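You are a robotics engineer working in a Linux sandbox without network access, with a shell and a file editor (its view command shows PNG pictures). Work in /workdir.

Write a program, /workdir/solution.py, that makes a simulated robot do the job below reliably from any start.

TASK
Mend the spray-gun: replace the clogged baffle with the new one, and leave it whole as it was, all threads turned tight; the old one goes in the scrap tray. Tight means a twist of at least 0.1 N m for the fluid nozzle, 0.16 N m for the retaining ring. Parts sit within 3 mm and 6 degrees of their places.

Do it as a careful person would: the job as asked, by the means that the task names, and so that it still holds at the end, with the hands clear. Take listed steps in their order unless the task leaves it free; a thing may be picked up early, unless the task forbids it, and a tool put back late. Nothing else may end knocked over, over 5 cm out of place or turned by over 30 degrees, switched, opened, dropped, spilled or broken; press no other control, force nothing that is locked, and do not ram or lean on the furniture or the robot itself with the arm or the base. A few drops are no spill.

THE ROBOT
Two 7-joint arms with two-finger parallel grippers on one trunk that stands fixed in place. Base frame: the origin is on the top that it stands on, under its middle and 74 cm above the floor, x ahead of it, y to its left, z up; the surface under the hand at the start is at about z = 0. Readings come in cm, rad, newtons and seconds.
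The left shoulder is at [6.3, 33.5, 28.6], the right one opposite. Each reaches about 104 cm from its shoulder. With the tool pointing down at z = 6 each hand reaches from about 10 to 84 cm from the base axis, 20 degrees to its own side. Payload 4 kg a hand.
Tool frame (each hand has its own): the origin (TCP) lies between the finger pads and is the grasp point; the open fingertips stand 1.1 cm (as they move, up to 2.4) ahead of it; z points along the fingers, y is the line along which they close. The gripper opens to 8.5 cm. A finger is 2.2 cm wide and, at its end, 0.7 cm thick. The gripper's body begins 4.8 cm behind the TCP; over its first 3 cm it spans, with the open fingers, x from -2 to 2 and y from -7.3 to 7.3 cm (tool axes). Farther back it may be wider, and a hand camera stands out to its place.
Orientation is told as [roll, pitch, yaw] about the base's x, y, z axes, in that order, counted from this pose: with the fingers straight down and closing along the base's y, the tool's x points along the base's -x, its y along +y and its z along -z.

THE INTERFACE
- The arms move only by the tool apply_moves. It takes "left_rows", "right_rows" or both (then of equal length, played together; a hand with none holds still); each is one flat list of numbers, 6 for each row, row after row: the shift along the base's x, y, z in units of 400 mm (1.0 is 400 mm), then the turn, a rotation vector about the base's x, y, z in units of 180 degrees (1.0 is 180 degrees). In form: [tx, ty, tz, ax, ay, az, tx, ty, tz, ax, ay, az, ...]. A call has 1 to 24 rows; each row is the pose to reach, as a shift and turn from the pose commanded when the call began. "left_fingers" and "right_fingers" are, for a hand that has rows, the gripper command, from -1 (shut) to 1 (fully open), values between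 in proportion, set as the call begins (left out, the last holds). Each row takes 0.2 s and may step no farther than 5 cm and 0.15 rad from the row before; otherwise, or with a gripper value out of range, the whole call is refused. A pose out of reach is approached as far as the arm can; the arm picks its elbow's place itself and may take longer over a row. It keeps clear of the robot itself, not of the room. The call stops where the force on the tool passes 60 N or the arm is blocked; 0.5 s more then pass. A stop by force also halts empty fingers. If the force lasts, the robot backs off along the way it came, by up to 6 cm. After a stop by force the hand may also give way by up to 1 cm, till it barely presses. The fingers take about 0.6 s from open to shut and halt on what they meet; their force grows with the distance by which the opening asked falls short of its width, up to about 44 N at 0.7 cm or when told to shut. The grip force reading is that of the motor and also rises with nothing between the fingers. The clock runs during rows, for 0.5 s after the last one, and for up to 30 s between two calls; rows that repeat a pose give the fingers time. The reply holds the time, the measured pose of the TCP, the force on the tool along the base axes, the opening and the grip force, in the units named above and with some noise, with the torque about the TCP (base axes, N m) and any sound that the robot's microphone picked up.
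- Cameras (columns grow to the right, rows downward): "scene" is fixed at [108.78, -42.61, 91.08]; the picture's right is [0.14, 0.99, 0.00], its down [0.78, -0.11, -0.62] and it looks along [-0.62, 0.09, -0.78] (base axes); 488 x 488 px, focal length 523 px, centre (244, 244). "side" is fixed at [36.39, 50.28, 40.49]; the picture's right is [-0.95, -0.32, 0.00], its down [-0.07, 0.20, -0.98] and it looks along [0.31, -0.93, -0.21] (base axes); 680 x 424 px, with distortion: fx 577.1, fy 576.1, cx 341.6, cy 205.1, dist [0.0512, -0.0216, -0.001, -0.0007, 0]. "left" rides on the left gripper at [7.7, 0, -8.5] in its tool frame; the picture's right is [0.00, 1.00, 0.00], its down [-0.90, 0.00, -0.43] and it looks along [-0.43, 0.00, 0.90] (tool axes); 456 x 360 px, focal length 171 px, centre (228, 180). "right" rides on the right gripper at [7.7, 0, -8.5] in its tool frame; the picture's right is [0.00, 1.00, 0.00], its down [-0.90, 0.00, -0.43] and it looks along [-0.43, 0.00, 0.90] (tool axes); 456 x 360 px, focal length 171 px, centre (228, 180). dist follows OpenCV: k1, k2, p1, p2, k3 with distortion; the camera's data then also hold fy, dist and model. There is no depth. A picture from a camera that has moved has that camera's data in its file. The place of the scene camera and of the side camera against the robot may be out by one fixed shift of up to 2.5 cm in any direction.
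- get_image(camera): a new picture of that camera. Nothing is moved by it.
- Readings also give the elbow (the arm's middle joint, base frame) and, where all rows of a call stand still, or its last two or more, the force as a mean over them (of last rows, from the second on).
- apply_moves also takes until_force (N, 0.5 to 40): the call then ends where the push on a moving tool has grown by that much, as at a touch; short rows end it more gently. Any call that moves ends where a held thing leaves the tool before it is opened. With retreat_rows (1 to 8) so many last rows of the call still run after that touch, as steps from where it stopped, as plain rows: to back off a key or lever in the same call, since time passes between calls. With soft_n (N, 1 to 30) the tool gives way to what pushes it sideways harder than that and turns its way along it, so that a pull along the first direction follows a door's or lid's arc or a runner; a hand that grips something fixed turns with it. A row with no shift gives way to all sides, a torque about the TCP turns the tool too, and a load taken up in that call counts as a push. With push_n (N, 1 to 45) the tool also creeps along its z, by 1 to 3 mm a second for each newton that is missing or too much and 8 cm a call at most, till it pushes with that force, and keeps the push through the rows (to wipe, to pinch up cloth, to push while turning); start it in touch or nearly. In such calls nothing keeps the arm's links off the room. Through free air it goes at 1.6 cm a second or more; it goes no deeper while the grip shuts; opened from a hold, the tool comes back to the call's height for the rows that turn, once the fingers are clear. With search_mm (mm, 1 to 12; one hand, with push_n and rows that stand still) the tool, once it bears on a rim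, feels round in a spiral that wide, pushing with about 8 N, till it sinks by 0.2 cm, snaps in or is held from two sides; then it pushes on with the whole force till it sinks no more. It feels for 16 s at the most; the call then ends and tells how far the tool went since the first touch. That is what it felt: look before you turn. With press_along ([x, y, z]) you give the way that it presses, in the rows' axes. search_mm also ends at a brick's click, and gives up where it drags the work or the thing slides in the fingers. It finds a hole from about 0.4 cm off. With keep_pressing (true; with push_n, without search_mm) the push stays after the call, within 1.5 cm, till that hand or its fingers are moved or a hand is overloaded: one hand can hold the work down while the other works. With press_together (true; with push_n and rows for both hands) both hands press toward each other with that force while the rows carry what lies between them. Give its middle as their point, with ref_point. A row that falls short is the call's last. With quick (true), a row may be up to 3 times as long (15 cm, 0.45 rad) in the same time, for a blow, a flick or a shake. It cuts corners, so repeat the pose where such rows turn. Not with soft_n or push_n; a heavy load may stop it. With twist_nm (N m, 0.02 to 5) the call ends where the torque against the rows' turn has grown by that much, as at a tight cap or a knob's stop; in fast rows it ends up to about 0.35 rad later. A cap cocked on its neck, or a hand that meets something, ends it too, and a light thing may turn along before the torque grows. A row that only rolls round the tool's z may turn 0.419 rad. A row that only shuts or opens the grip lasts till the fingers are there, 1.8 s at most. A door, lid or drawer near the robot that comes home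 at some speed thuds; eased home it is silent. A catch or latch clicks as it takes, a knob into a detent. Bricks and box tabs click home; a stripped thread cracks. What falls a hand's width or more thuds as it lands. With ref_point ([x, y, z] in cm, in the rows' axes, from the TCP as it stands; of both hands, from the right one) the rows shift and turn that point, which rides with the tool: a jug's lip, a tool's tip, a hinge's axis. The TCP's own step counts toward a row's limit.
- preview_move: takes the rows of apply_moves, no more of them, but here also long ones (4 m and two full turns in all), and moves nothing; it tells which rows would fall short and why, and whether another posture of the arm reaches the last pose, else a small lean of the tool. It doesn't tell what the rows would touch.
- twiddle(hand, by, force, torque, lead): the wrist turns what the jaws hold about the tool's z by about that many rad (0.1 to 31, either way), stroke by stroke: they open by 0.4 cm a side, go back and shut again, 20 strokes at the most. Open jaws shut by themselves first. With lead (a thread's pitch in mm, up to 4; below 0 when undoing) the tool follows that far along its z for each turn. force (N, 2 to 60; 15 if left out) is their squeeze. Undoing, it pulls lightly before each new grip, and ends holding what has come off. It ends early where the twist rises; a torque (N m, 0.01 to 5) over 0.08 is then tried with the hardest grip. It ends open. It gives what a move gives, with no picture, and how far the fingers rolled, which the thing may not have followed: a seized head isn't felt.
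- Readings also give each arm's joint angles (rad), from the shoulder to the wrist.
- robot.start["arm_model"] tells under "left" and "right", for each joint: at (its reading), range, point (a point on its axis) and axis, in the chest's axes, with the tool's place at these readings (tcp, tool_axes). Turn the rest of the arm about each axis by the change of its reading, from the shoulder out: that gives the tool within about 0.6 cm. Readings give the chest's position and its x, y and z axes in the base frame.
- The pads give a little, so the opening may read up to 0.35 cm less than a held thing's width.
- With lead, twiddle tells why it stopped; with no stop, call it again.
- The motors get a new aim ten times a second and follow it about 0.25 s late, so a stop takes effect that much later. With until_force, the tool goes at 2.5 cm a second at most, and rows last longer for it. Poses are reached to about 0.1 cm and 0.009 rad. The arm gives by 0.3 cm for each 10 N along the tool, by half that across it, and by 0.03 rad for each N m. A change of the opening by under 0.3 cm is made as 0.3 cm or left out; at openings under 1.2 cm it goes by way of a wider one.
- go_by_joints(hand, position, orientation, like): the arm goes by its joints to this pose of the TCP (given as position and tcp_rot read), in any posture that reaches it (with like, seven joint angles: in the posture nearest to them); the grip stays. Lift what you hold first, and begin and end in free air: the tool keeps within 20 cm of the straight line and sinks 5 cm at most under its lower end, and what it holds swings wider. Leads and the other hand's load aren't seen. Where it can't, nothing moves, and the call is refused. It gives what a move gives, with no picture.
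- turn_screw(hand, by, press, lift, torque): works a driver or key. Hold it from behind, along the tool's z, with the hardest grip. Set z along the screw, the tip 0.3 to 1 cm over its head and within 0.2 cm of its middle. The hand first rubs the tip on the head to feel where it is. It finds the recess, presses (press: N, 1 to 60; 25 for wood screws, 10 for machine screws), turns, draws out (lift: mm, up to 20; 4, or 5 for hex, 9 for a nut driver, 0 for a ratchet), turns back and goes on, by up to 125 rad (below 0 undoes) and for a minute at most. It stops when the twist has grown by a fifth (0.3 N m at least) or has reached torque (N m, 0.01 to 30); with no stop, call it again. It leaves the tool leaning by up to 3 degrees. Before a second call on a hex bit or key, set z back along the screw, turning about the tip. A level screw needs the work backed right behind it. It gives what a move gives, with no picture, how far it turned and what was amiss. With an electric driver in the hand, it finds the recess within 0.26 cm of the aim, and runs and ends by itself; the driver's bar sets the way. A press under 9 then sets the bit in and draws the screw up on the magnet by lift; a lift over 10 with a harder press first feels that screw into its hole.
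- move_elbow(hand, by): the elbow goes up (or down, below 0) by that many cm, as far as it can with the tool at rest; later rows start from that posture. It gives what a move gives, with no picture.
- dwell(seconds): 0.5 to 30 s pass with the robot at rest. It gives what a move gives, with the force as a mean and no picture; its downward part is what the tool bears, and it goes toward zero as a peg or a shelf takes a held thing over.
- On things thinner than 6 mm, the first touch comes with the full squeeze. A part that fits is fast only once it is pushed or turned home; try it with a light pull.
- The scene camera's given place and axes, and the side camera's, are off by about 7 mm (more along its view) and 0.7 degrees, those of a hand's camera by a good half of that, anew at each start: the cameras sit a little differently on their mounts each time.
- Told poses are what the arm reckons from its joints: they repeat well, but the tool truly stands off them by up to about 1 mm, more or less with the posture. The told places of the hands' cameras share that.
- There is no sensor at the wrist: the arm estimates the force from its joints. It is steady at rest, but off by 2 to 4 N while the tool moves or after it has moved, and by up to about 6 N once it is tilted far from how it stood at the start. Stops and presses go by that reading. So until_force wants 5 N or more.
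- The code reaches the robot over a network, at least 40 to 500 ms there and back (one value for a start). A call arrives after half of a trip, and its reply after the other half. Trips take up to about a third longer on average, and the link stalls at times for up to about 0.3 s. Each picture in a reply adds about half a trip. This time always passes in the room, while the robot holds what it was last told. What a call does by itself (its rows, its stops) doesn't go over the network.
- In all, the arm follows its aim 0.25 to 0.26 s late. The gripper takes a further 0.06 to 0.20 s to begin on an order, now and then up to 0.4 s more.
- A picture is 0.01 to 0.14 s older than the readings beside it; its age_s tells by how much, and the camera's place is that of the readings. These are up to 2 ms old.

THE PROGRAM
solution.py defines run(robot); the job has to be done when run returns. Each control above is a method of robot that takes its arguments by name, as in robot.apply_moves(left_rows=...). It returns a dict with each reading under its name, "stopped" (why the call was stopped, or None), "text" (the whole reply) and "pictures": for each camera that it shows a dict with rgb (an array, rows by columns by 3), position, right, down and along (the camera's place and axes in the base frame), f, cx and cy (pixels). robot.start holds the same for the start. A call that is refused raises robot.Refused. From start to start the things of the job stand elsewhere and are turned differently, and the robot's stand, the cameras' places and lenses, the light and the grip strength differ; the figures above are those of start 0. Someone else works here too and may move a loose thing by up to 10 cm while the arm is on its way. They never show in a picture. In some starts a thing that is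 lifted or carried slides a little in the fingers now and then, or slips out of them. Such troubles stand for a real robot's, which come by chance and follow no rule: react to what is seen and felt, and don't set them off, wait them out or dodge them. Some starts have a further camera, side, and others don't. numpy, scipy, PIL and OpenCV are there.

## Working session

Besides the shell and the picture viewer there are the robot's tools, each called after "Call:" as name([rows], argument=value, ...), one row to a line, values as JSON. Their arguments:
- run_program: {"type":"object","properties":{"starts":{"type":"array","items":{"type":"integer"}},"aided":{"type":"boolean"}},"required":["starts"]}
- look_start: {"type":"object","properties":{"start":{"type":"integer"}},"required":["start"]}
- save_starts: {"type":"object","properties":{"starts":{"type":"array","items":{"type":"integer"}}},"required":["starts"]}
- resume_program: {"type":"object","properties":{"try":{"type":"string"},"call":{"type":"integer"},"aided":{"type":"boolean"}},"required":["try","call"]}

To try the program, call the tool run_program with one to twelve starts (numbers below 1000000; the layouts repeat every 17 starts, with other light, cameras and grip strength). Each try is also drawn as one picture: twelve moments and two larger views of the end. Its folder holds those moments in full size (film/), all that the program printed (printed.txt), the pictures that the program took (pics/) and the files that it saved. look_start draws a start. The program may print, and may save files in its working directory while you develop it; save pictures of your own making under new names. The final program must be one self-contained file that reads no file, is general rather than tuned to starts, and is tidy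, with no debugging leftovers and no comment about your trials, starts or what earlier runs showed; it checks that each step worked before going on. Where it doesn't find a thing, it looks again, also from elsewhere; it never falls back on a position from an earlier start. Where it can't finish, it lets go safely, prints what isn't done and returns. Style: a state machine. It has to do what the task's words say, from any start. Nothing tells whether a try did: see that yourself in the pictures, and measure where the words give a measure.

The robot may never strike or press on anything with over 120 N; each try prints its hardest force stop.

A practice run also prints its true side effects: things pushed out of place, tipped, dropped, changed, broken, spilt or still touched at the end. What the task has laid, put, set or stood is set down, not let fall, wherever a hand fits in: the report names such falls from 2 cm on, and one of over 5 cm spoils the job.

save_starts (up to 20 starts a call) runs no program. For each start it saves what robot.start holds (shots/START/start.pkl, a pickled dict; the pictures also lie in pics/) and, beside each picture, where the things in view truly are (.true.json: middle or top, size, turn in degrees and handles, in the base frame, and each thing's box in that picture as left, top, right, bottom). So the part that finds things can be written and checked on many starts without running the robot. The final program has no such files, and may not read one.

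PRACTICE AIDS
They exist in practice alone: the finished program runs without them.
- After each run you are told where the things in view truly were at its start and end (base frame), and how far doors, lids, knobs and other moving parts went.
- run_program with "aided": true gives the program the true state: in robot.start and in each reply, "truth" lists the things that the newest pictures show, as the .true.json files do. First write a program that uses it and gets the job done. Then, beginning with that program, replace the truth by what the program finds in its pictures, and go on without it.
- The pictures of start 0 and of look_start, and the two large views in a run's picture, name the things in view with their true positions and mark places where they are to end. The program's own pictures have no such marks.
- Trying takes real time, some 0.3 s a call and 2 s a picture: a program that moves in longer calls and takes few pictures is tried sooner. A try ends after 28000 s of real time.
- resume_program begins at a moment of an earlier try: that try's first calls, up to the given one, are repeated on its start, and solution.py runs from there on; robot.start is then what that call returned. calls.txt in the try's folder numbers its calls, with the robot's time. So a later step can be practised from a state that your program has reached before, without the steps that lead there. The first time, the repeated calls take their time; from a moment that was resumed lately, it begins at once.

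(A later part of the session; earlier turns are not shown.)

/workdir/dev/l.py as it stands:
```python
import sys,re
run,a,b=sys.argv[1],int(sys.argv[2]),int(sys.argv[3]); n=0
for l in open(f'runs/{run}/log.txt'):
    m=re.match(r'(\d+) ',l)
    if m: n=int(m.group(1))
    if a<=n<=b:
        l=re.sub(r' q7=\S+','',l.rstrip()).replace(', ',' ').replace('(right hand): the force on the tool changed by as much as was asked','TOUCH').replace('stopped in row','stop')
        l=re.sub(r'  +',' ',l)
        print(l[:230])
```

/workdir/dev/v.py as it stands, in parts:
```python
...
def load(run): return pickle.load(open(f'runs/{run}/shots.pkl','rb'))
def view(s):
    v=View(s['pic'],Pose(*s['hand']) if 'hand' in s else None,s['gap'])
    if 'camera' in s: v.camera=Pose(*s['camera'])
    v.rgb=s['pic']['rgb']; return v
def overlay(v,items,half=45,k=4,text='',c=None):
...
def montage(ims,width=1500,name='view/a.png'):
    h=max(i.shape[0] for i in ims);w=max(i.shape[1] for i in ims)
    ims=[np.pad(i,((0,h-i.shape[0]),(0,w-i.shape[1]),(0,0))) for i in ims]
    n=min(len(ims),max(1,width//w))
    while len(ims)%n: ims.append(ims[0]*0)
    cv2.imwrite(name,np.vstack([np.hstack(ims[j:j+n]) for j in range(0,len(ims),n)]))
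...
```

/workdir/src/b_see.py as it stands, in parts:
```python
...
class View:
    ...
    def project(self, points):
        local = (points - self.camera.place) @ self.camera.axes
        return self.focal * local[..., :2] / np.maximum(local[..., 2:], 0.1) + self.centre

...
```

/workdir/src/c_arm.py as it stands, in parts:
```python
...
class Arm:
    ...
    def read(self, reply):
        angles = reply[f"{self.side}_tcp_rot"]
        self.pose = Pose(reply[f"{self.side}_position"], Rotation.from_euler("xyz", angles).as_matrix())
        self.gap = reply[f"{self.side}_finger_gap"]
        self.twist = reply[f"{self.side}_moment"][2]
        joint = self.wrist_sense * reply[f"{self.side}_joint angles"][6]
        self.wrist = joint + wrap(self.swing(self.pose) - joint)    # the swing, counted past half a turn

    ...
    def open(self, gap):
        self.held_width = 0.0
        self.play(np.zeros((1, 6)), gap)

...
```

Call:
run_program(starts=[13,14,15,16,17,18,19,20,21,22,23,27], aided=true)

```text
start 13: the program ran to its end; ended at 661 s after 263 calls; force stops 0; side effects: none; picture: runs/017_start13/film.png
truly, at the start (base frame, cm): new baffle middle [56.1, -48.0, 1.7], turned -136.0 degrees; air cap middle [54.1, -37.1, 16.8], turned 135.0 degrees; retaining ring middle [54.1, -37.1, 14.7], turned 135.0 degrees; gun scrap top [72.7, -48.1, 1.6], turned 151.0 degrees; leaflet middle [37.5, -57.7, 13.3], turned 141.0 degrees; clamped spray gun middle [51.2, -34.2, 7.7], turned 135.0 degrees; spray gun work board middle [55.5, -33.6, 1.3], turned 135.0 degrees
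truly, at the end (base frame, cm): new baffle middle [54.2, -37.1, 14.7], turned -46.0 degrees; air cap middle [68.9, -34.2, 2.9], turned 135.0 degrees; fluid nozzle middle [39.8, -27.6, 3.3], turned 90.0 degrees; retaining ring middle [44.8, -18.8, 2.5], turned 139.0 degrees; clogged baffle middle [73.0, -47.9, 2.1], turned 150.0 degrees; gun scrap top [72.7, -48.0, 1.6], turned 151.0 degrees; clamped spray gun middle [51.2, -34.2, 7.7], turned 135.0 degrees; spray gun work board middle [55.5, -33.6, 1.3], turned 135.0 degrees; scrap tray middle [72.7, -48.0, 2.5], turned 151.0 degrees
Not done: the step GRIP keeps failing. Left to do or to check: mount the fluid nozzle, tighten the fluid nozzle, mount the air cap, mount the retaining ring, align the air cap, tighten the retaining ring.
fin0 sur4 | uns26 par41 | par56 | uns72 res95 | scr111 | mou129 | sea141 sea153 sea165 sea178 sea190 sea203 sea216 sea228 sea242 real 1644
{'new baffl': ([54.2, -37.1, 14.7], -46.0, 0), 'fluid noz': ([39.8, -27.6, 3.3], 90.0, 0), 'clogged b': ([73.0, -47.9, 2.1], 150.0, 0)}

start 14: the program ran to its end; ended at 812 s after 324 calls; force stops 0; side effects: none; picture: runs/017_start14/film.png
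truly, at the start (base frame, cm): new baffle middle [78.2, -51.2, 1.7], turned 108.0 degrees; air cap middle [57.6, -40.6, 16.8], turned 135.0 degrees; fluid nozzle middle [57.6, -40.6, 15.4], turned 135.0 degrees; retaining ring middle [57.6, -40.6, 14.7], turned 135.0 degrees; gun scrap top [67.3, -54.7, 1.6], turned -130.0 degrees; leaflet middle [37.2, -58.7, 13.3], turned 131.0 degrees; clamped spray gun middle [54.7, -37.7, 7.7], turned 135.0 degrees
truly, at the end (base frame, cm): new baffle middle [78.2, -51.2, 1.7], turned 108.0 degrees; air cap middle [72.5, -37.8, 2.9], turned 136.0 degrees; fluid nozzle middle [52.8, -47.0, 2.0], turned -3.0 degrees; retaining ring middle [48.5, -22.2, 2.5], turned 142.0 degrees; clogged baffle middle [57.8, -40.6, 14.7], turned 136.0 degrees; gun scrap top [67.4, -54.7, 1.6], turned -130.0 degrees; clamped spray gun middle [54.8, -37.7, 7.7], turned 135.0 degrees; spray gun work board middle [59.1, -37.1, 1.3], turned 135.0 degrees; leaflet middle [36.5, -59.1, 13.3], turned 131.0 degrees; scrap tray middle [67.4, -54.7, 2.5], turned -130.0 degrees
DROP air cap gun 56; DROP fluid noz gun 205; Not done: the step GRIP keeps failing. Left to do or to check: rest the fluid nozzle, scrap the clogged baffle, mount the new baffle, mount the fluid nozzle, tighten the fluid nozzle, mount the air cap, mount the retaining ring, align the air cap, tighten the retaining ring.
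fin0 sur4 | uns26 par41 | sea60 sea76 sea88 sea101 par142 sea150 par167 | uns182 sea209 sea221 sea239 sea251 sea278 sea291 sea304 real 2072
{'new baffl': ([78.2, -51.2, 1.7], 108.0, 0), 'fluid noz': ([52.8, -47.0, 2.0], -3.0, 90), 'clogged b': ([57.8, -40.6, 14.7], 136.0, 0)}

start 15: the program ran to its end; ended at 414 s after 179 calls; force stops 0; side effects: gun baffle old was dropped, not set down; picture: runs/017_start15/film.png
truly, at the start (base frame, cm): new baffle middle [64.9, -31.8, 1.7], turned 54.0 degrees; air cap middle [54.1, -37.1, 16.8], turned 135.0 degrees; retaining ring middle [54.1, -37.1, 14.7], turned 135.0 degrees; gun scrap top [72.1, -47.7, 1.6], turned -73.0 degrees; leaflet middle [32.3, -55.2, 13.3], turned 132.0 degrees; clamped spray gun middle [51.2, -34.2, 7.7], turned 135.0 degrees; spray gun work board middle [55.5, -33.6, 1.3], turned 135.0 degrees
truly, at the end (base frame, cm): new baffle middle [64.9, -31.8, 1.7], turned 54.0 degrees; air cap middle [60.6, -48.3, 2.9], turned 150.0 degrees; fluid nozzle middle [39.7, -27.6, 3.3], turned 90.0 degrees; retaining ring middle [44.8, -18.9, 2.5], turned 140.0 degrees; clogged baffle middle [35.9, -39.7, 0.5], turned -22.0 degrees; gun scrap top [72.1, -47.7, 1.6], turned -73.0 degrees
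DROP clogged b gun 111; Not done: the arm is blocked. Left to do or to check: scrap the clogged baffle, mount the new baffle, mount the fluid nozzle, tighten the fluid nozzle, mount the air cap, mount the retaining ring, align the air cap, tighten the retaining ring.
fin0 sur4 | uns26 par41 | par56 | uns71 res94 | sea115 sea127 sea139 sea151 sea164 real 1114
{'new baffl': ([64.9, -31.8, 1.7], 54.0, 0), 'fluid noz': ([39.7, -27.6, 3.3], 90.0, 0), 'clogged b': ([35.9, -39.7, 0.5], -22.0, 0)}

start 16: the program ran to its end; ended at 329 s after 132 calls; force stops 0; side effects: gun baffle is still touched; picture: runs/017_start16/film.png
truly, at the start (base frame, cm): new baffle middle [72.9, -35.7, 1.7], turned 64.0 degrees; air cap middle [54.1, -37.1, 16.8], turned 135.0 degrees; retaining ring middle [54.1, -37.1, 14.7], turned 135.0 degrees; gun scrap top [70.2, -52.9, 1.6], turned 46.0 degrees
truly, at the end (base frame, cm): new baffle middle [72.8, -35.7, 5.2], turned 64.0 degrees; air cap middle [59.6, -25.0, 2.9], turned 135.0 degrees; fluid nozzle middle [39.5, -27.6, 3.3], turned 72.0 degrees; retaining ring middle [44.6, -18.7, 2.5], turned 142.0 degrees; gun scrap top [70.2, -52.9, 1.6], turned 46.0 degrees; scrap tray middle [70.2, -52.9, 2.5], turned 46.0 degrees; spray gun work board middle [55.5, -33.6, 1.3], turned 135.0 degrees; clamped spray gun middle [51.2, -34.2, 7.7], turned 135.0 degrees; leaflet middle [37.6, -61.6, 13.3], turned 125.0 degrees
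DROP new baffl board 129; retch
    return (pose.carry(self.hand_length * UP) - self.shoulder) / self.span
            ^^^^^^^^^^
AttributeError: 'float' object has no attribute 'carry'

fin0 sur4 | uns26 par41 | par56 | uns72 res95 | scr111 | real 1004
{'new baffl': ([72.8, -35.7, 5.2], 64.0, 0), 'fluid noz': ([39.5, -27.6, 3.3], 72.0, 0), 'clogged b': ([70.4, -53.0, 2.1], 45.0, 0)}

start 17: the program ran to its end; ended at 204 s after 80 calls; force stops 0; side effects: gun air cap is still touched; picture: runs/017_start17/film.png
truly, at the start (base frame, cm): new baffle middle [66.9, -32.8, 1.7], turned -32.0 degrees; air cap middle [54.1, -37.1, 16.8], turned 135.0 degrees; retaining ring middle [54.1, -37.1, 14.7], turned 135.0 degrees; gun scrap top [70.3, -51.6, 1.6], turned 164.0 degrees; leaflet middle [41.7, -63.9, 13.3], turned 135.0 degrees; clamped spray gun middle [51.2, -34.2, 7.7], turned 135.0 degrees; spray gun work board middle [55.5, -33.6, 1.3], turned 135.0 degrees
truly, at the end (base frame, cm): new baffle middle [66.9, -32.8, 1.7], turned -32.0 degrees; air cap middle [74.5, -35.1, 6.1], turned 133.0 degrees; fluid nozzle middle [54.1, -37.1, 15.4], turned 135.0 degrees; retaining ring middle [44.5, -18.8, 2.5], turned 140.0 degrees; clogged baffle middle [54.1, -37.1, 14.7], turned 135.0 degrees; gun scrap top [70.3, -51.6, 1.6], turned 164.0 degrees; scrap tray middle [70.3, -51.6, 2.5], turned 164.0 degrees; spray gun work board middle [55.5, -33.6, 1.3], turned 135.0 degrees; clamped spray gun middle [51.2, -34.2, 7.7], turned 135.0 degrees; leaflet middle [41.7, -63.9, 13.3], turned 135.0 degrees
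DROP air cap board 77; retch
    return (pose.carry(self.hand_length * UP) - self.shoulder) / self.span
            ^^^^^^^^^^
AttributeError: 'float' object has no attribute 'carry'

fin0 sur4 | uns26 par41 | par56 sea61 real 731
{'new baffl': ([66.9, -32.8, 1.7], -32.0, 0), 'fluid noz': ([54.1, -37.1, 15.4], 135.0, 0), 'clogged b': ([54.1, -37.1, 14.7], 135.0, 0)}

start 18: the program ran to its end; ended at 272 s after 109 calls; force stops 0; side effects: none; picture: runs/017_start18/film.png
truly, at the start (base frame, cm): new baffle middle [71.4, -38.5, 1.7], turned 161.0 degrees; air cap middle [54.1, -37.1, 16.8], turned 135.0 degrees; retaining ring middle [54.1, -37.1, 14.7], turned 135.0 degrees; gun scrap top [63.8, -50.5, 1.6], turned 133.0 degrees; leaflet middle [33.7, -51.0, 13.3], turned 134.0 degrees
truly, at the end (base frame, cm): new baffle middle [71.4, -38.5, 1.7], turned 161.0 degrees; air cap middle [58.6, -48.3, 2.9], turned 141.0 degrees; fluid nozzle middle [54.1, -37.1, 15.4], turned 135.0 degrees; retaining ring middle [44.9, -18.9, 2.5], turned 139.0 degrees; clogged baffle middle [54.1, -37.1, 14.7], turned 135.0 degrees; gun scrap top [65.7, -52.4, 1.6], turned 139.0 degrees; scrap tray middle [65.7, -52.4, 2.5], turned 139.0 degrees; clamped spray gun middle [51.2, -34.2, 7.7], turned 135.0 degrees; leaflet middle [33.7, -51.0, 13.3], turned 134.0 degrees; spray gun work board middle [55.5, -33.6, 1.3], turned 135.0 degrees
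DROP air cap gun 56; Not done: the step GRIP keeps failing. Left to do or to check: park the air cap, rest the fluid nozzle, scrap the clogged baffle, mount the new baffle, mount the fluid nozzle, tighten the fluid nozzle, mount the air cap, mount the retaining ring, align the air cap, tighten the retaining ring.
fin0 sur4 | uns26 par41 | sea60 real 771
{'new baffl': ([71.4, -38.5, 1.7], 161.0, 0), 'fluid noz': ([54.1, -37.1, 15.4], 135.0, 0), 'clogged b': ([54.1, -37.1, 14.7], 135.0, 0)}

start 19: the program ran to its end; ended at 611 s after 247 calls; force stops 0; side effects: none; picture: runs/017_start19/film.png
truly, at the start (base frame, cm): new baffle middle [66.0, -33.9, 1.7], turned 16.0 degrees; air cap middle [54.1, -37.1, 16.8], turned 135.0 degrees; retaining ring middle [54.1, -37.1, 14.7], turned 135.0 degrees; gun scrap top [67.9, -57.3, 1.6], turned 135.0 degrees; leaflet middle [39.3, -61.3, 13.3], turned 140.0 degrees
truly, at the end (base frame, cm): new baffle middle [66.1, -33.9, 1.7], turned 16.0 degrees; air cap middle [71.8, -41.3, 2.9], turned 136.0 degrees; fluid nozzle middle [58.1, -39.6, 3.4], turned -106.0 degrees; retaining ring middle [45.5, -18.2, 2.5], turned 125.0 degrees; clogged baffle middle [54.1, -37.1, 14.7], turned 135.0 degrees; gun scrap top [67.9, -57.3, 1.6], turned 135.0 degrees; clamped spray gun middle [51.2, -34.2, 7.7], turned 135.0 degrees; spray gun work board middle [55.5, -33.6, 1.3], turned 135.0 degrees; leaflet middle [39.3, -61.3, 13.3], turned 140.0 degrees
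DROP fluid noz gun 95; Not done: the step GRIP keeps failing. Left to do or to check: rest the fluid nozzle, scrap the clogged baffle, mount the new baffle, mount the fluid nozzle, tighten the fluid nozzle, mount the air cap, mount the retaining ring, align the air cap, tighten the retaining ring.
fin0 sur4 | uns26 par41 | par56 | uns72 sea99 sea111 sea124 sea138 sea158 sea171 sea184 sea199 sea217 sea234 real 1532
{'new baffl': ([66.1, -33.9, 1.7], 16.0, 0), 'fluid noz': ([58.1, -39.6, 3.4], -106.0, 90), 'clogged b': ([54.1, -37.1, 14.7], 135.0, 0)}

start 20: the program ran to its end; ended at 1008 s after 308 calls; force stops 0; side effects: none; picture: runs/017_start20/film.png
truly, at the start (base frame, cm): new baffle middle [72.5, -37.1, 1.7], turned -102.0 degrees; air cap middle [54.1, -37.1, 16.8], turned 135.0 degrees; retaining ring middle [54.1, -37.1, 14.7], turned 135.0 degrees; gun scrap top [72.3, -53.1, 1.6], turned 67.0 degrees; leaflet middle [32.8, -54.0, 13.3], turned 136.0 degrees; clamped spray gun middle [51.2, -34.2, 7.7], turned 135.0 degrees
truly, at the end (base frame, cm): new baffle middle [72.5, -37.0, 1.7], turned -102.0 degrees; air cap middle [61.5, -77.0, 1.4], turned 120.0 degrees; fluid nozzle middle [54.1, -37.1, 15.4], turned 135.0 degrees; retaining ring middle [45.7, -18.1, 2.5], turned 124.0 degrees; clogged baffle middle [54.1, -37.1, 14.7], turned 135.0 degrees; gun scrap top [72.3, -53.1, 1.6], turned 67.0 degrees; clamped spray gun middle [51.2, -34.2, 7.7], turned 135.0 degrees; spray gun work board middle [55.5, -33.6, 1.3], turned 135.0 degrees; leaflet middle [32.8, -54.0, 13.3], turned 136.0 degrees
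DROP air cap gun 56; Not done: the step GRIP keeps failing. Left to do or to check: park the air cap, rest the fluid nozzle, scrap the clogged baffle, mount the new baffle, mount the fluid nozzle, tighten the fluid nozzle, mount the air cap, mount the retaining ring, align the air cap, tighten the retaining ring.
fin0 sur4 | uns26 par41 | sea60 sea71 sea83 sea111 sea139 sea167 sea195 sea223 sea251 sea279 real 2399
{'new baffl': ([72.5, -37.0, 1.7], -102.0, 0), 'fluid noz': ([54.1, -37.1, 15.4], 135.0, 0), 'clogged b': ([54.1, -37.1, 14.7], 135.0, 0)}

start 21: the program ran to its end; ended at 659 s after 270 calls; force stops 0; side effects: none; picture: runs/017_start21/film.png
truly, at the start (base frame, cm): new baffle middle [64.3, -45.4, 1.7], turned -156.0 degrees; air cap middle [54.1, -37.1, 16.8], turned 135.0 degrees; retaining ring middle [54.1, -37.1, 14.7], turned 135.0 degrees; gun scrap top [74.1, -51.1, 1.6], turned -143.0 degrees; leaflet middle [36.6, -55.7, 13.3], turned 132.0 degrees; clamped spray gun middle [51.2, -34.2, 7.7], turned 135.0 degrees
truly, at the end (base frame, cm): new baffle middle [64.3, -45.4, 1.7], turned -156.0 degrees; air cap middle [67.9, -33.2, 2.9], turned -45.0 degrees; fluid nozzle middle [54.1, -37.1, 15.4], turned 135.0 degrees; retaining ring middle [44.6, -18.9, 2.5], turned 140.0 degrees; clogged baffle middle [54.1, -37.1, 14.7], turned 135.0 degrees; gun scrap top [74.1, -51.1, 1.6], turned -143.0 degrees; clamped spray gun middle [51.2, -34.2, 7.7], turned 135.0 degrees; spray gun work board middle [55.5, -33.6, 1.3], turned 135.0 degrees; scrap tray middle [74.1, -51.1, 2.5], turned -143.0 degrees
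DROP air cap gun 56; Not done: the step GRIP keeps failing. Left to do or to check: park the air cap, rest the fluid nozzle, scrap the clogged baffle, mount the new baffle, mount the fluid nozzle, tighten the fluid nozzle, mount the air cap, mount the retaining ring, align the air cap, tighten the retaining ring.
fin0 sur4 | uns26 par41 | sea60 sea77 sea97 sea120 sea140 sea160 sea180 sea199 par219 sea230 par249 sea256 real 1579
{'new baffl': ([64.3, -45.4, 1.7], -156.0, 0), 'fluid noz': ([54.1, -37.1, 15.4], 135.0, 0), 'clogged b': ([54.1, -37.1, 14.7], 135.0, 0)}

start 22: the program ran to its end; ended at 359 s after 154 calls; force stops 0; side effects: gun baffle old on the floor; gun baffle old was dropped, not set down; picture: runs/017_start22/film.png
truly, at the start (base frame, cm): new baffle middle [76.7, -46.5, 1.7], turned -14.0 degrees; air cap middle [57.6, -40.7, 16.8], turned 135.0 degrees; retaining ring middle [57.6, -40.7, 14.7], turned 135.0 degrees; gun scrap top [67.2, -52.5, 1.6], turned 58.0 degrees; leaflet middle [41.0, -66.9, 13.3], turned 144.0 degrees; clamped spray gun middle [54.7, -37.7, 7.7], turned 135.0 degrees
truly, at the end (base frame, cm): new baffle middle [76.7, -46.5, 1.7], turned -14.0 degrees; air cap middle [72.5, -37.7, 2.9], turned 136.0 degrees; fluid nozzle middle [43.2, -31.0, 3.3], turned 90.0 degrees; retaining ring middle [48.2, -22.5, 2.5], turned 140.0 degrees; gun scrap top [67.2, -52.5, 1.6], turned 58.0 degrees; scrap tray middle [67.2, -52.5, 2.5], turned 58.0 degrees; clamped spray gun middle [54.7, -37.7, 7.7], turned 135.0 degrees; leaflet middle [41.0, -66.9, 13.3], turned 144.0 degrees; spray gun work board middle [59.0, -37.1, 1.3], turned 135.0 degrees
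DROP clogged b gun 111; Not done: the place of the clogged baffle is out of reach. Left to do or to check: scrap the clogged baffle, mount the new baffle, mount the fluid nozzle, tighten the fluid nozzle, mount the air cap, mount the retaining ring, align the air cap, tighten the retaining ring.
fin0 sur4 | uns26 par41 | par56 | uns72 res95 | sea115 sea127 sea140 real 1096
{'new baffl': ([76.7, -46.5, 1.7], -14.0, 0), 'fluid noz': ([43.2, -31.0, 3.3], 90.0, 0), 'clogged b': ([102.7, -30.2, -73.5], -64.0, 180)}

start 23: the program ran to its end; ended at 363 s after 170 calls; force stops 0; side effects: gun nozzle is still touched; picture: runs/017_start23/film.png
truly, at the start (base frame, cm): new baffle middle [64.9, -44.5, 1.7], turned 109.0 degrees; air cap middle [54.1, -37.1, 16.8], turned 135.0 degrees; retaining ring middle [54.1, -37.1, 14.7], turned 135.0 degrees; gun scrap top [75.0, -51.1, 1.6], turned -57.0 degrees; clamped spray gun middle [51.2, -34.2, 7.7], turned 135.0 degrees; leaflet middle [34.6, -54.1, 13.3], turned 130.0 degrees
truly, at the end (base frame, cm): new baffle middle [54.3, -37.1, 14.7], turned -161.0 degrees; air cap middle [69.1, -34.4, 2.9], turned 136.0 degrees; fluid nozzle middle [39.7, -27.6, 6.8], turned 90.0 degrees; retaining ring middle [51.9, -17.5, 2.5], turned 125.0 degrees; clogged baffle middle [75.1, -51.2, 2.1], turned 120.0 degrees; gun scrap top [75.1, -51.1, 1.6], turned -57.0 degrees; clamped spray gun middle [51.3, -34.2, 7.7], turned 135.0 degrees; spray gun work board middle [55.5, -33.6, 1.3], turned 135.0 degrees; leaflet middle [34.6, -54.1, 13.3], turned 130.0 degrees; scrap tray middle [75.1, -51.1, 2.5], turned -57.0 degrees
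DROP fluid noz board 167; retch
    return (pose.carry(self.hand_length * UP) - self.shoulder) / self.span
            ^^^^^^^^^^
AttributeError: 'float' object has no attribute 'carry'

fin0 sur4 | uns26 par41 | par56 | uns72 res95 | scr111 sea120 | sea135 mou151 | real 1100
{'new baffl': ([54.3, -37.1, 14.7], -161.0, 0), 'fluid noz': ([39.7, -27.6, 6.8], 90.0, 0), 'clogged b': ([75.1, -51.2, 2.1], 120.0, 0)}

start 27: the program ran to its end; ended at 348 s after 148 calls; force stops 0; side effects: gun nozzle is still touched; picture: runs/017_start27/film.png
truly, at the start (base frame, cm): new baffle middle [58.8, -39.2, 1.7], turned 67.0 degrees; air cap middle [50.6, -33.6, 16.8], turned 135.0 degrees; retaining ring middle [50.6, -33.6, 14.7], turned 135.0 degrees; gun scrap top [71.6, -45.2, 1.6], turned -104.0 degrees; leaflet middle [38.0, -62.9, 13.3], turned 151.0 degrees; clamped spray gun middle [47.7, -30.7, 7.7], turned 135.0 degrees; spray gun work board middle [52.0, -30.0, 1.3], turned 135.0 degrees
truly, at the end (base frame, cm): new baffle middle [50.6, -33.5, 14.7], turned 156.0 degrees; air cap middle [65.4, -30.6, 2.9], turned 135.0 degrees; fluid nozzle middle [36.1, -24.0, 6.8], turned 90.0 degrees; retaining ring middle [41.3, -15.2, 2.5], turned 136.0 degrees; clogged baffle middle [71.9, -45.1, 2.1], turned 74.0 degrees; gun scrap top [71.7, -45.2, 1.6], turned -104.0 degrees; clamped spray gun middle [47.7, -30.7, 7.7], turned 135.0 degrees; spray gun work board middle [52.0, -30.0, 1.3], turned 135.0 degrees; leaflet middle [38.0, -62.9, 13.3], turned 151.0 degrees; scrap tray middle [71.7, -45.2, 2.5], turned -104.0 degrees
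DROP fluid noz board 145; retch
    return (pose.carry(self.hand_length * UP) - self.shoulder) / self.span
            ^^^^^^^^^^
AttributeError: 'float' object has no attribute 'carry'

fin0 sur4 | uns26 par41 | par56 | uns72 res95 | scr111 | mou129 | real 1044
{'new baffl': ([50.6, -33.5, 14.7], 156.0, 0), 'fluid noz': ([36.1, -24.0, 6.8], 90.0, 0), 'clogged b': ([71.9, -45.1, 2.1], 74.0, 0)}
```

```bash
cd /workdir; cat > dev/s.sh <<'E'
#!/bin/sh
# short log
python dev/l.py $1 $2 $3 | grep -vE "travel/move\].*[0-9]$|elbow|^ H |^ GUN True" | sed 's/ t=[0-9.]*//; s/ d=\[[^]]*\] -*[0-9]*//; s/ Mz=[-0-9.]*//; s/array//g; s/ tint \[[^]]*\]//' | cut -c1-150
E
chmod +x dev/s.sh; dev/s.sh 017_start13 104 106;  dev/s.sh 017_start13 136 166
```

```text
136 [mount/let_go/open] p=[54.25 -37.08 16.74] e=[ 0.1 0.1 -135.1] F=[-1.5 0.2 -1.8] gap=4.8
137 pic 30 right
 SIGHT new baffle True score 1.63 [ 54.22 -37.1 14.7 ] yaw 90.5 tilt 0 true [54.2 -37.1 14.7] yaw -46.0 tilt 0
== NEXT_STEP new baffle
== GRIP fluid nozzle
141 pic 31 right
 SIGHT fluid nozzle False score 0.39 [ 39.89 -27.55 3.29] yaw -93.2 tilt 0 true [39.8 -27.6 3.3] yaw 90.0 tilt 0
== SEARCH fluid nozzle
142 [search/open] p=[39.69 -27.56 10.14] e=[ -0.1 -0.2 179.5] F=[-2.4 1.8 -1.8] gap=3.28
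146 pic 32 right
150 pic 33 right
 NOTICE fluid nozzle True (([ 58.51 -60.43 0.89]) ([ 0.62 -0.72 -0.3 ])) true [39.8 -27.6 3.3] yaw 90.0 tilt 0 42s
 CANDS 1.08@[ 58.5 -60.4 0.9]/107 0.87@[ 60.2 -35.9 3.3]/83 0.87@[ 58.5 -60.4 0.9]/68 0.79@[ 57.8 -59.7 0.9]/89
== GRIP fluid nozzle
153 pic 34 right
 SIGHT fluid nozzle False score 0.43 [ 58.13 -59.84 0.9 ] yaw -62.7 tilt 107 true [39.8 -27.6 3.3] yaw 90.0 tilt 0
== SEARCH fluid nozzle
154 [search/open] p=[58.63 -60.58 7.21] e=[ -0.1 -0.1 130.7] F=[-1.5 0.6 -2.5] gap=3.32
158 pic 35 right
162 pic 36 right
 NOTICE fluid nozzle True (([ 91.56 -51.45 0.92]) ([ 0.88 0.43 -0.21])) true [39.8 -27.6 3.3] yaw 90.0 tilt 0 16s
 CANDS 1.40@[ 91.6 -51.5 0.9]/102 1.25@[ 90.2 -52. 0.9]/85 1.24@[ 90.1 -51.9 2.1]/0 1.22@[ 90.5 -51.8 0.9]/86
== GRIP fluid nozzle
165 pic 37 right
 SIGHT fluid nozzle False score 0.43 [ 89.95 -51.26 0.96] yaw 38.5 tilt 112 true [39.8 -27.6 3.3] yaw 90.0 tilt 0
== SEARCH fluid nozzle
166 [search/open] p=[90.59 -51.93 7.1] e=[ 0.1 42.1 -154. ] F=[-1.0 0.7 -1.3] gap=3.28
```

```bash
cd /workdir && grep -h "SIGHT fluid nozzle" runs/01[67]_start*/log.txt | awk '$(10)=="3.29]" || $11=="3.29]" {print $6}' | sort -n | tr '\n' ' '; python dev/v.py 30 6 017_start13:20,21,31 017_start27:31 017_start23:21 016_start12:34 016_start3:31 016_start8:31
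```

```text
0.06 0.39 0.96 1.02 1.07 1.15 1.21 1.30 1.31 1.35 1.39 1.44 1.44 1.45 1.48 1.49 1.50 1.51 1.54 1.58 1.61 1.62 1.62 1.63 1.63 1.64 1.65 1.65 1.69 1.72 1.73 1.74 1.81 1.85 1.96 2.06 
```

View /workdir/view/a.png

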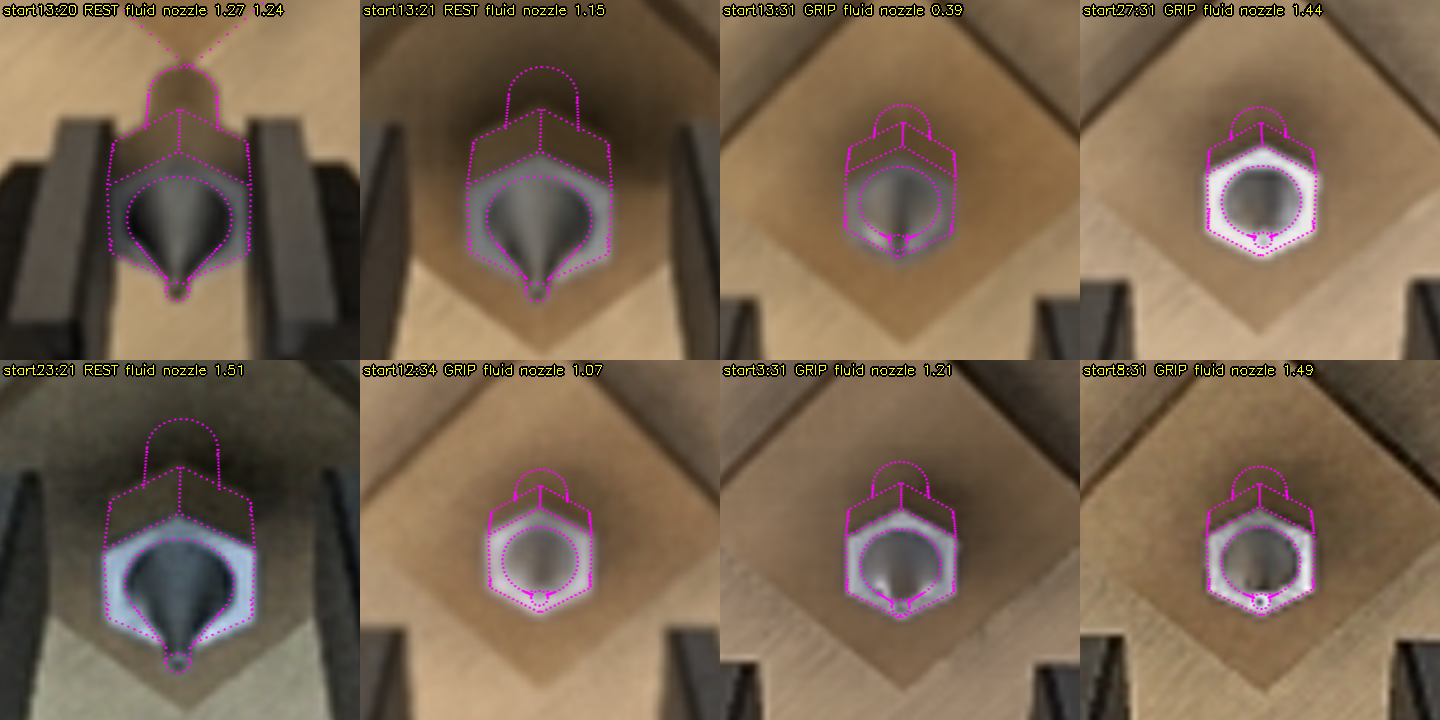

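```bash
cd /workdir && for a in "18 56 80" "14 56 152" "17 56 77"; do set -- $a; echo "--- $1"; dev/s.sh 017_start$1 $2 $3 | grep -vE " pic |^== |search/open|\[w" | cut -c1-135; done
```

```text
--- 18
56 [lift] p=[54.08 -37.16 21.1] e=[ -0.1 -0.1 -134.9] F=[0.4 -0.1 -1.4] gap=2.69
 DROP air cap gun
57 [move] p=[54.84 -38.62 21.6] e=[ -0.1 -0.1 -134.9] F=[-0.8 1.5 -0.9] gap=2.69
58 [<module>] p=[54.83 -38.62 21.59] e=[ 0. -0.1 -134.9] F=[-0.5 1.3 -0.3] gap=8.04 heard: thud
 MOVED scrap tray [63.8 -50.5 2.5] 133.0 -> [65.4 -52.3 2.5] 139.0 tilt 0
59 [move] p=[54.8 -38.6 25.56] e=[ 0. 0. -134.9] F=[0.2 1.1 -0.3] gap=8.04
60 [<module>] p=[54.89 -38.61 25.59] e=[ 0.1 0. -134.9] F=[-0.1 0.8 0.2] gap=0.0
 NOTICE air cap True (([ 58.75 -48.11 3.22]) ([0. 0. 1.])) true [58.6 -48.3 2.9] yaw 141.0 tilt 0 19s
 CANDS 0.83@[ 58.8 -48.1 3.2]/0 0.53@[ 59.2 -48.9 3. ]/102 0.40@[ 58.6 -48.4 3. ]/88 0.39@[ 58.9 -48.4 3. ]/101
 SIGHT air cap True score 1.66 [ 58.8 -48.08 3.22] yaw 138.9 tilt 0 true [58.6 -48.3 2.9] yaw 141.0 tilt 0
72 [grip] p=[59.03 -48.28 5.88] e=[ 0.8 0.2 -132. ] F=[-1.3 1.6 2.5] gap=4.24 stop 9 TOUCH; the
73 [grip/move] p=[59.0 -48.31 9.1] e=[ 0.7 0.2 -132. ] F=[-0.7 1.2 -1.2] gap=4.24
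 SIGHT air cap True score 1.67 [ 58.81 -48.09 3.22] yaw 140.8 tilt 0 true [58.6 -48.3 2.9] yaw 141.0 tilt 0
76 [grip] p=[59.05 -48.32 5.83] e=[ 0.9 0. -129.4] F=[-0.1 2.1 0.8] gap=4.28 stop 9 TOUCH; the
77 [grip/move] p=[59.13 -48.28 9.13] e=[ 0.8 0. -129.4] F=[0.4 1.6 0.4] gap=4.24
 SIGHT air cap True score 1.70 [ 58.78 -48.09 3.22] yaw 140.6 tilt 0 true [58.6 -48.3 2.9] yaw 141.0 tilt 0
80 [grip] p=[59.17 -48.35 5.86] e=[ 0.7 0.3 -129.5] F=[-1.3 2.9 2.2] gap=4.28 stop 9 TOUCH; the
--- 14
56 [lift] p=[57.61 -40.65 21.14] e=[ 0.2 0. -136. ] F=[0.6 -0.3 -1.3] gap=2.69
 DROP air cap gun
57 [move] p=[56.05 -41.33 21.6] e=[ 0.1 -0.1 -136.4] F=[1.4 -0.6 -0.7] gap=2.69
58 [<module>] p=[56.05 -41.34 21.58] e=[ 0. -0.2 -136.5] F=[1.4 -0.6 -0.5] gap=8.04 heard: thud
59 [move] p=[56.02 -41.3 25.69] e=[ 0. -0.2 -136.5] F=[1.4 -0.5 0.5] gap=8.04
60 [<module>] p=[56.02 -41.27 25.62] e=[ 0. -0.2 -136.5] F=[1.2 -0.1 0.2] gap=0.0
 NOTICE air cap True (([ 44.57 -47.61 1.42]) ([-0.7 -0.7 0.15])) true [44.2 -49.1 1.4] yaw 47.0 tilt 98 15s
 CANDS 0.82@[ 44.6 -47.6 1.4]/82 0.79@[ 45.4 -48.3 1.4]/64 0.69@[ 44. -49. 1.4]/97 0.53@[ 44.2 -48.8 1.4]/105
 SIGHT air cap True score 1.31 [ 44.6 -47.55 1.43] yaw -41.9 tilt 68 true [44.2 -49.1 1.4] yaw 47.0 tilt 98
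72 [grip] p=[44.46 -47.66 3.23] e=[ -0.1 -0.1 -133.9] F=[0.5 0.0 0.7] gap=4.27
 SIGHT air cap True score 1.25 [ 44.69 -47.8 1.44] yaw -33.2 tilt 59 true [44.4 -48.9 1.4] yaw 49.0 tilt 98
74 [grip] p=[44.62 -47.87 3.4] e=[ 0. -0.1 -135.4] F=[0.6 0.8 0.9] gap=4.27
 MOVED air cap [44.4 -48.9 1.4] 49.0 -> [43.9 -49.4 1.4] 48.0 tilt 98
75 [grip/close] p=[44.61 -47.87 3.39] e=[ 0. -0.1 -135.4] F=[0.5 0.9 1.2] gap=3.36
 MOVED air cap [43.9 -49.4 1.4] 48.0 -> [43.6 -49.2 1.4] 54.0 tilt 98
76 [grip/close] p=[44.61 -47.87 3.39] e=[ 0. -0.1 -135.4] F=[0.5 1.0 1.1] gap=3.36
 NOTICE air cap True (([ 25.84 -24.67 2.61]) ([0.68 0.69 0.25])) true [43.6 -49.2 1.4] yaw 54.0 tilt 98 18s
 CANDS 0.60@[ 25.8 -24.7 2.6]/75 0.32@[ 55.3 -46. 2.6]/90 0.29@[ 25.4 -24.7 2.6]/98 0.27@[ 25.1 -24.3 2.6]/101
 SIGHT air cap False score 0.01 [ 25.99 -24.79 2.62] yaw 38.8 tilt 76 true [43.6 -49.2 1.4] yaw 54.0 tilt 98
 NOTICE air cap True (([ 70.8 -18.15 1.46]) ([ 0.94 0.05 -0.34])) true [43.6 -49.2 1.4] yaw 54.0 tilt 98 14s
 CANDS 0.86@[ 70.8 -18.2 1.5]/110 0.86@[ 67.4 -17.9 1.4]/92 0.83@[ 70.7 -18.1 1.5]/100 0.73@[ 25.1 -23.5 2.6]/90
 SIGHT air cap False score 0.47 [ 71.64 -18.14 1.44] yaw 38.0 tilt 115 true [43.6 -49.2 1.4] yaw 54.0 tilt 98
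 NOTICE air cap False (([ 70.8 -18.15 1.46]) ([ 0.94 0.05 -0.34])) true [43.6 -49.2 1.4] yaw 54.0 tilt 98 19s
 CANDS 0.00@[ 57.6 -40.6 16.8]/0 -0.00@[ 64.1 -35.1 2.8]/0 0.00@[ 63.1 -35.1 2.6]/116 0.00@[ 63.9 -35.1 2.6]/108
 NOTICE air cap True (([ 43.51 -49.13 1.36]) ([ 0.78 -0.61 -0.1 ])) true [43.6 -49.2 1.4] yaw 54.0 tilt 98 18s
 CANDS 1.10@[ 43.5 -49.1 1.4]/96 0.67@[ 43.6 -49.2 1.4]/100 0.51@[ 44.9 -47.3 1.4]/99 0.50@[ 44.1 -47.6 1.4]/92
 SIGHT air cap True score 1.80 [ 43.57 -49.14 1.38] yaw -67.6 tilt 97 true [43.6 -49.2 1.4] yaw 54.0 tilt 98
122 [grip] p=[44.24 -49.52 4.44] e=[ 0. -20.1 141.5] F=[0.2 -0.3 0.9] gap=4.32 stop 8 TOUCH; the
 MOVED leaflet [37.1 -58.8 13.3] 131.0 -> [36.9 -58.8 13.3] 131.0 tilt 0
123 [grip/move] p=[44.15 -49.59 7.54] e=[ 0. -20. 141.6] F=[-0.1 -0.8 0.1] gap=4.32
 SIGHT air cap True score 1.83 [ 43.62 -49.13 1.42] yaw -64.9 tilt 97 true [43.6 -49.2 1.4] yaw 54.0 tilt 98
126 [grip] p=[44.31 -49.6 4.12] e=[ 0.1 -20.1 141.6] F=[2.4 0.5 0.7] gap=4.27 stop 9 TOUCH; the
127 [grip/move] p=[44.19 -49.66 7.67] e=[ 0. -20. 141.6] F=[1.2 -0.6 0.8] gap=4.32
 SIGHT air cap True score 1.79 [ 43.56 -49.14 1.42] yaw -67.1 tilt 98 true [43.6 -49.2 1.4] yaw 54.0 tilt 98
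130 [grip] p=[44.19 -49.62 4.07] e=[ 0.1 -20.1 141.5] F=[0.8 -0.7 1.7] gap=4.32 stop 9 TOUCH; the
131 [grip/move] p=[44.09 -49.71 7.59] e=[ 0. -19.9 141.6] F=[0.2 -1.0 0.6] gap=4.32
 SIGHT air cap True score 1.77 [ 43.66 -49.13 1.43] yaw -66.7 tilt 98 true [43.6 -49.2 1.4] yaw 54.0 tilt 98
134 [grip] p=[44.21 -49.6 3.78] e=[ 0.1 -19.9 141.5] F=[0.6 0.5 0.9] gap=4.32 stop 9 TOUCH; the
135 [grip/move] p=[44.23 -49.64 7.68] e=[ 0. -19.9 141.5] F=[1.2 -0.7 1.2] gap=4.32
 SIGHT air cap True score 1.82 [ 43.62 -49.12 1.43] yaw -68.7 tilt 98 true [43.6 -49.2 1.4] yaw 54.0 tilt 98
138 [grip] p=[44.4 -49.6 3.31] e=[ 0.1 -19.9 141.5] F=[1.9 0.8 4.3] gap=4.32
 SIGHT air cap True score 1.95 [ 43.57 -49.13 1.41] yaw -62.7 tilt 97 true [43.6 -49.2 1.4] yaw 54.0 tilt 98
140 [grip] p=[44.3 -49.61 3.23] e=[ 0.1 -19.8 141.6] F=[2.7 1.0 3.8] gap=4.32
141 [grip/close] p=[44.11 -49.66 3.08] e=[ -0.4 -19.9 141.8] F=[0.6 -0.8 1.6] gap=2.59
142 [lift] p=[44.12 -49.64 4.97] e=[ -0.4 -19.9 141.8] F=[0.8 -0.6 0.4] gap=2.59
 HOLD mid [ 0.27 0.01 -2.06] lean -78 yaw -138.8 score 1.46
148 [park/set_down/move] p=[71.25 -36.61 5.6] e=[ -0.1 60. 134.8] F=[1.2 0.5 0.7] gap=2.59
149 [park/set_down/touch] p=[71.3 -36.67 4.17] e=[ 0. 59.9 134.9] F=[0.7 -0.1 0.8] gap=2.59 stop 8 TOUCH; the
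150 [park/set_down/let_go/open] p=[71.3 -36.67 4.16] e=[ 0. 59.9 134.9] F=[0.7 -0.3 0.1] gap=4.32
 MOVED air cap [72.5 -37.8 3.2] 30.0 -> [72.3 -37.6 2.9] 30.0 tilt 0
--- 17
56 [lift] p=[54.04 -37.2 21.1] e=[ 0.3 -0.1 -135.8] F=[-0.7 1.0 -1.7] gap=2.69
 HOLD mid [-0.07 0.01 -1.48] lean 0 yaw 91.4 score 1.53
61 [park/set_down/move] p=[73.03 -39.94 6.8] e=[ 0. -0.1 -134.3] F=[-1.8 0.9 -1.0] gap=0.0 stop 4 (right hand): the held thing left the
 MOVED air cap [75.2 -35.9 2.6] 132.0 -> [74.5 -35.1 2.6] 133.0 tilt 98
 NOTICE air cap True (([ 74.36 -35.26 2.65]) ([ 0.76 0.62 -0.19])) true [74.5 -35.1 2.6] yaw 133.0 tilt 98 26s
 CANDS 0.73@[ 74.4 -35.3 2.7]/101 0.67@[ 74.1 -35.6 2.8]/0 0.59@[ 74.3 -35.7 2.6]/87 0.53@[ 90.9 -38.7 1.4]/92
 SIGHT air cap True score 1.03 [ 74.37 -35.27 2.6 ] yaw -67.1 tilt 98 true [74.5 -35.1 2.6] yaw 133.0 tilt 98
74 [grip] p=[74.45 -35.17 4.34] e=[ -0.1 -0.1 -144.4] F=[0.1 0.0 1.5] gap=4.27
 SIGHT air cap True score 1.15 [ 74.4 -35.25 2.6 ] yaw -42.3 tilt 99 true [74.5 -35.1 2.6] yaw 133.0 tilt 98
76 [grip/close] p=[74.44 -35.16 4.32] e=[ -0.1 -0.1 -144.4] F=[-0.1 0.2 1.6] gap=2.59
77 [lift] p=[74.52 -35.17 6.35] e=[ -0.1 -0.1 -144.4] F=[-0.7 -1.0 0.8] gap=2.59
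 DROP air cap board
```

```bash
cd /workdir && cat > dev/t1.py <<'E'
exec(open('dev/v.py').read().split("if __name__")[0])
half,k=float(sys.argv[1]),float(sys.argv[2]); ims=[]
for a in sys.argv[3:]:
    run,name,idx=a.split(':'); S=load(run)
    for i in idx.split(','):
        s=S[int(i)]; v=view(s); T=[t for n,t in s['truth'].items() if name in n][0]
        ims.append(overlay(v,[],half,k,f"{run[9:]}:{i} {s['tag'][:6]} {T['tilt']}",c=v.project(np.array(T['centre']))))
montage(ims)
E
python dev/t1.py 30 4 017_start14:cap:16,17,18,19 017_start17:cap:17,18,19,20 017_start21:cap:16,17,18,19 017_start19:nozzle:20,21 017_start13:nozzle:32,33 017_start15:clogged:24,25; dev/s.sh 017_start21 60 78 | grep -vE " pic |^== |search/open|\[w" | cut -c1-135
```

```text
60 [<module>] p=[53.75 -38.85 25.62] e=[ -0.1 -0.1 -133.4] F=[-0.8 -0.9 2.2] gap=0.0
 NOTICE air cap True (([ 49.75 -54. 1.61]) ([0. 0. 1.])) true [49.8 -53.4 1.7] yaw -118.0 tilt 180 28s
 CANDS 1.07@[ 49.8 -54. 1.6]/0 0.83@[ 50.3 -53.1 1.4]/59 0.78@[ 50. -53.5 1.4]/90 0.69@[ 49.7 -54.2 1.4]/89
 SIGHT air cap True score 0.70 [ 49.39 -54.55 1.61] yaw 161.0 tilt 0 true [49.8 -53.4 1.7] yaw -118.0 tilt 180
73 [grip] p=[49.68 -53.9 3.56] e=[ 0.2 -20.1 -109. ] F=[0.9 0.4 5.1] gap=4.32
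 MOVED leaflet [36.6 -55.7 13.3] 132.0 -> [36.2 -56.1 13.3] 131.0 tilt 0
 SIGHT air cap True score 0.66 [ 49.3 -54.84 1.61] yaw 158.7 tilt 0 true [49.8 -53.4 1.7] yaw -118.0 tilt 180
75 [grip] p=[49.54 -54.28 3.52] e=[ 0.2 -20.1 -111.3] F=[1.6 0.2 3.2] gap=4.32
 MOVED leaflet [36.2 -56.1 13.3] 131.0 -> [35.9 -56.2 13.3] 130.0 tilt 0
76 [grip/close] p=[49.49 -54.3 3.47] e=[ 0.1 -20.2 -111.3] F=[0.1 -0.2 1.7] gap=3.12
77 [grip/close] p=[49.5 -54.3 3.47] e=[ 0.1 -20.2 -111.3] F=[-0.2 -0.2 1.3] gap=3.12
```

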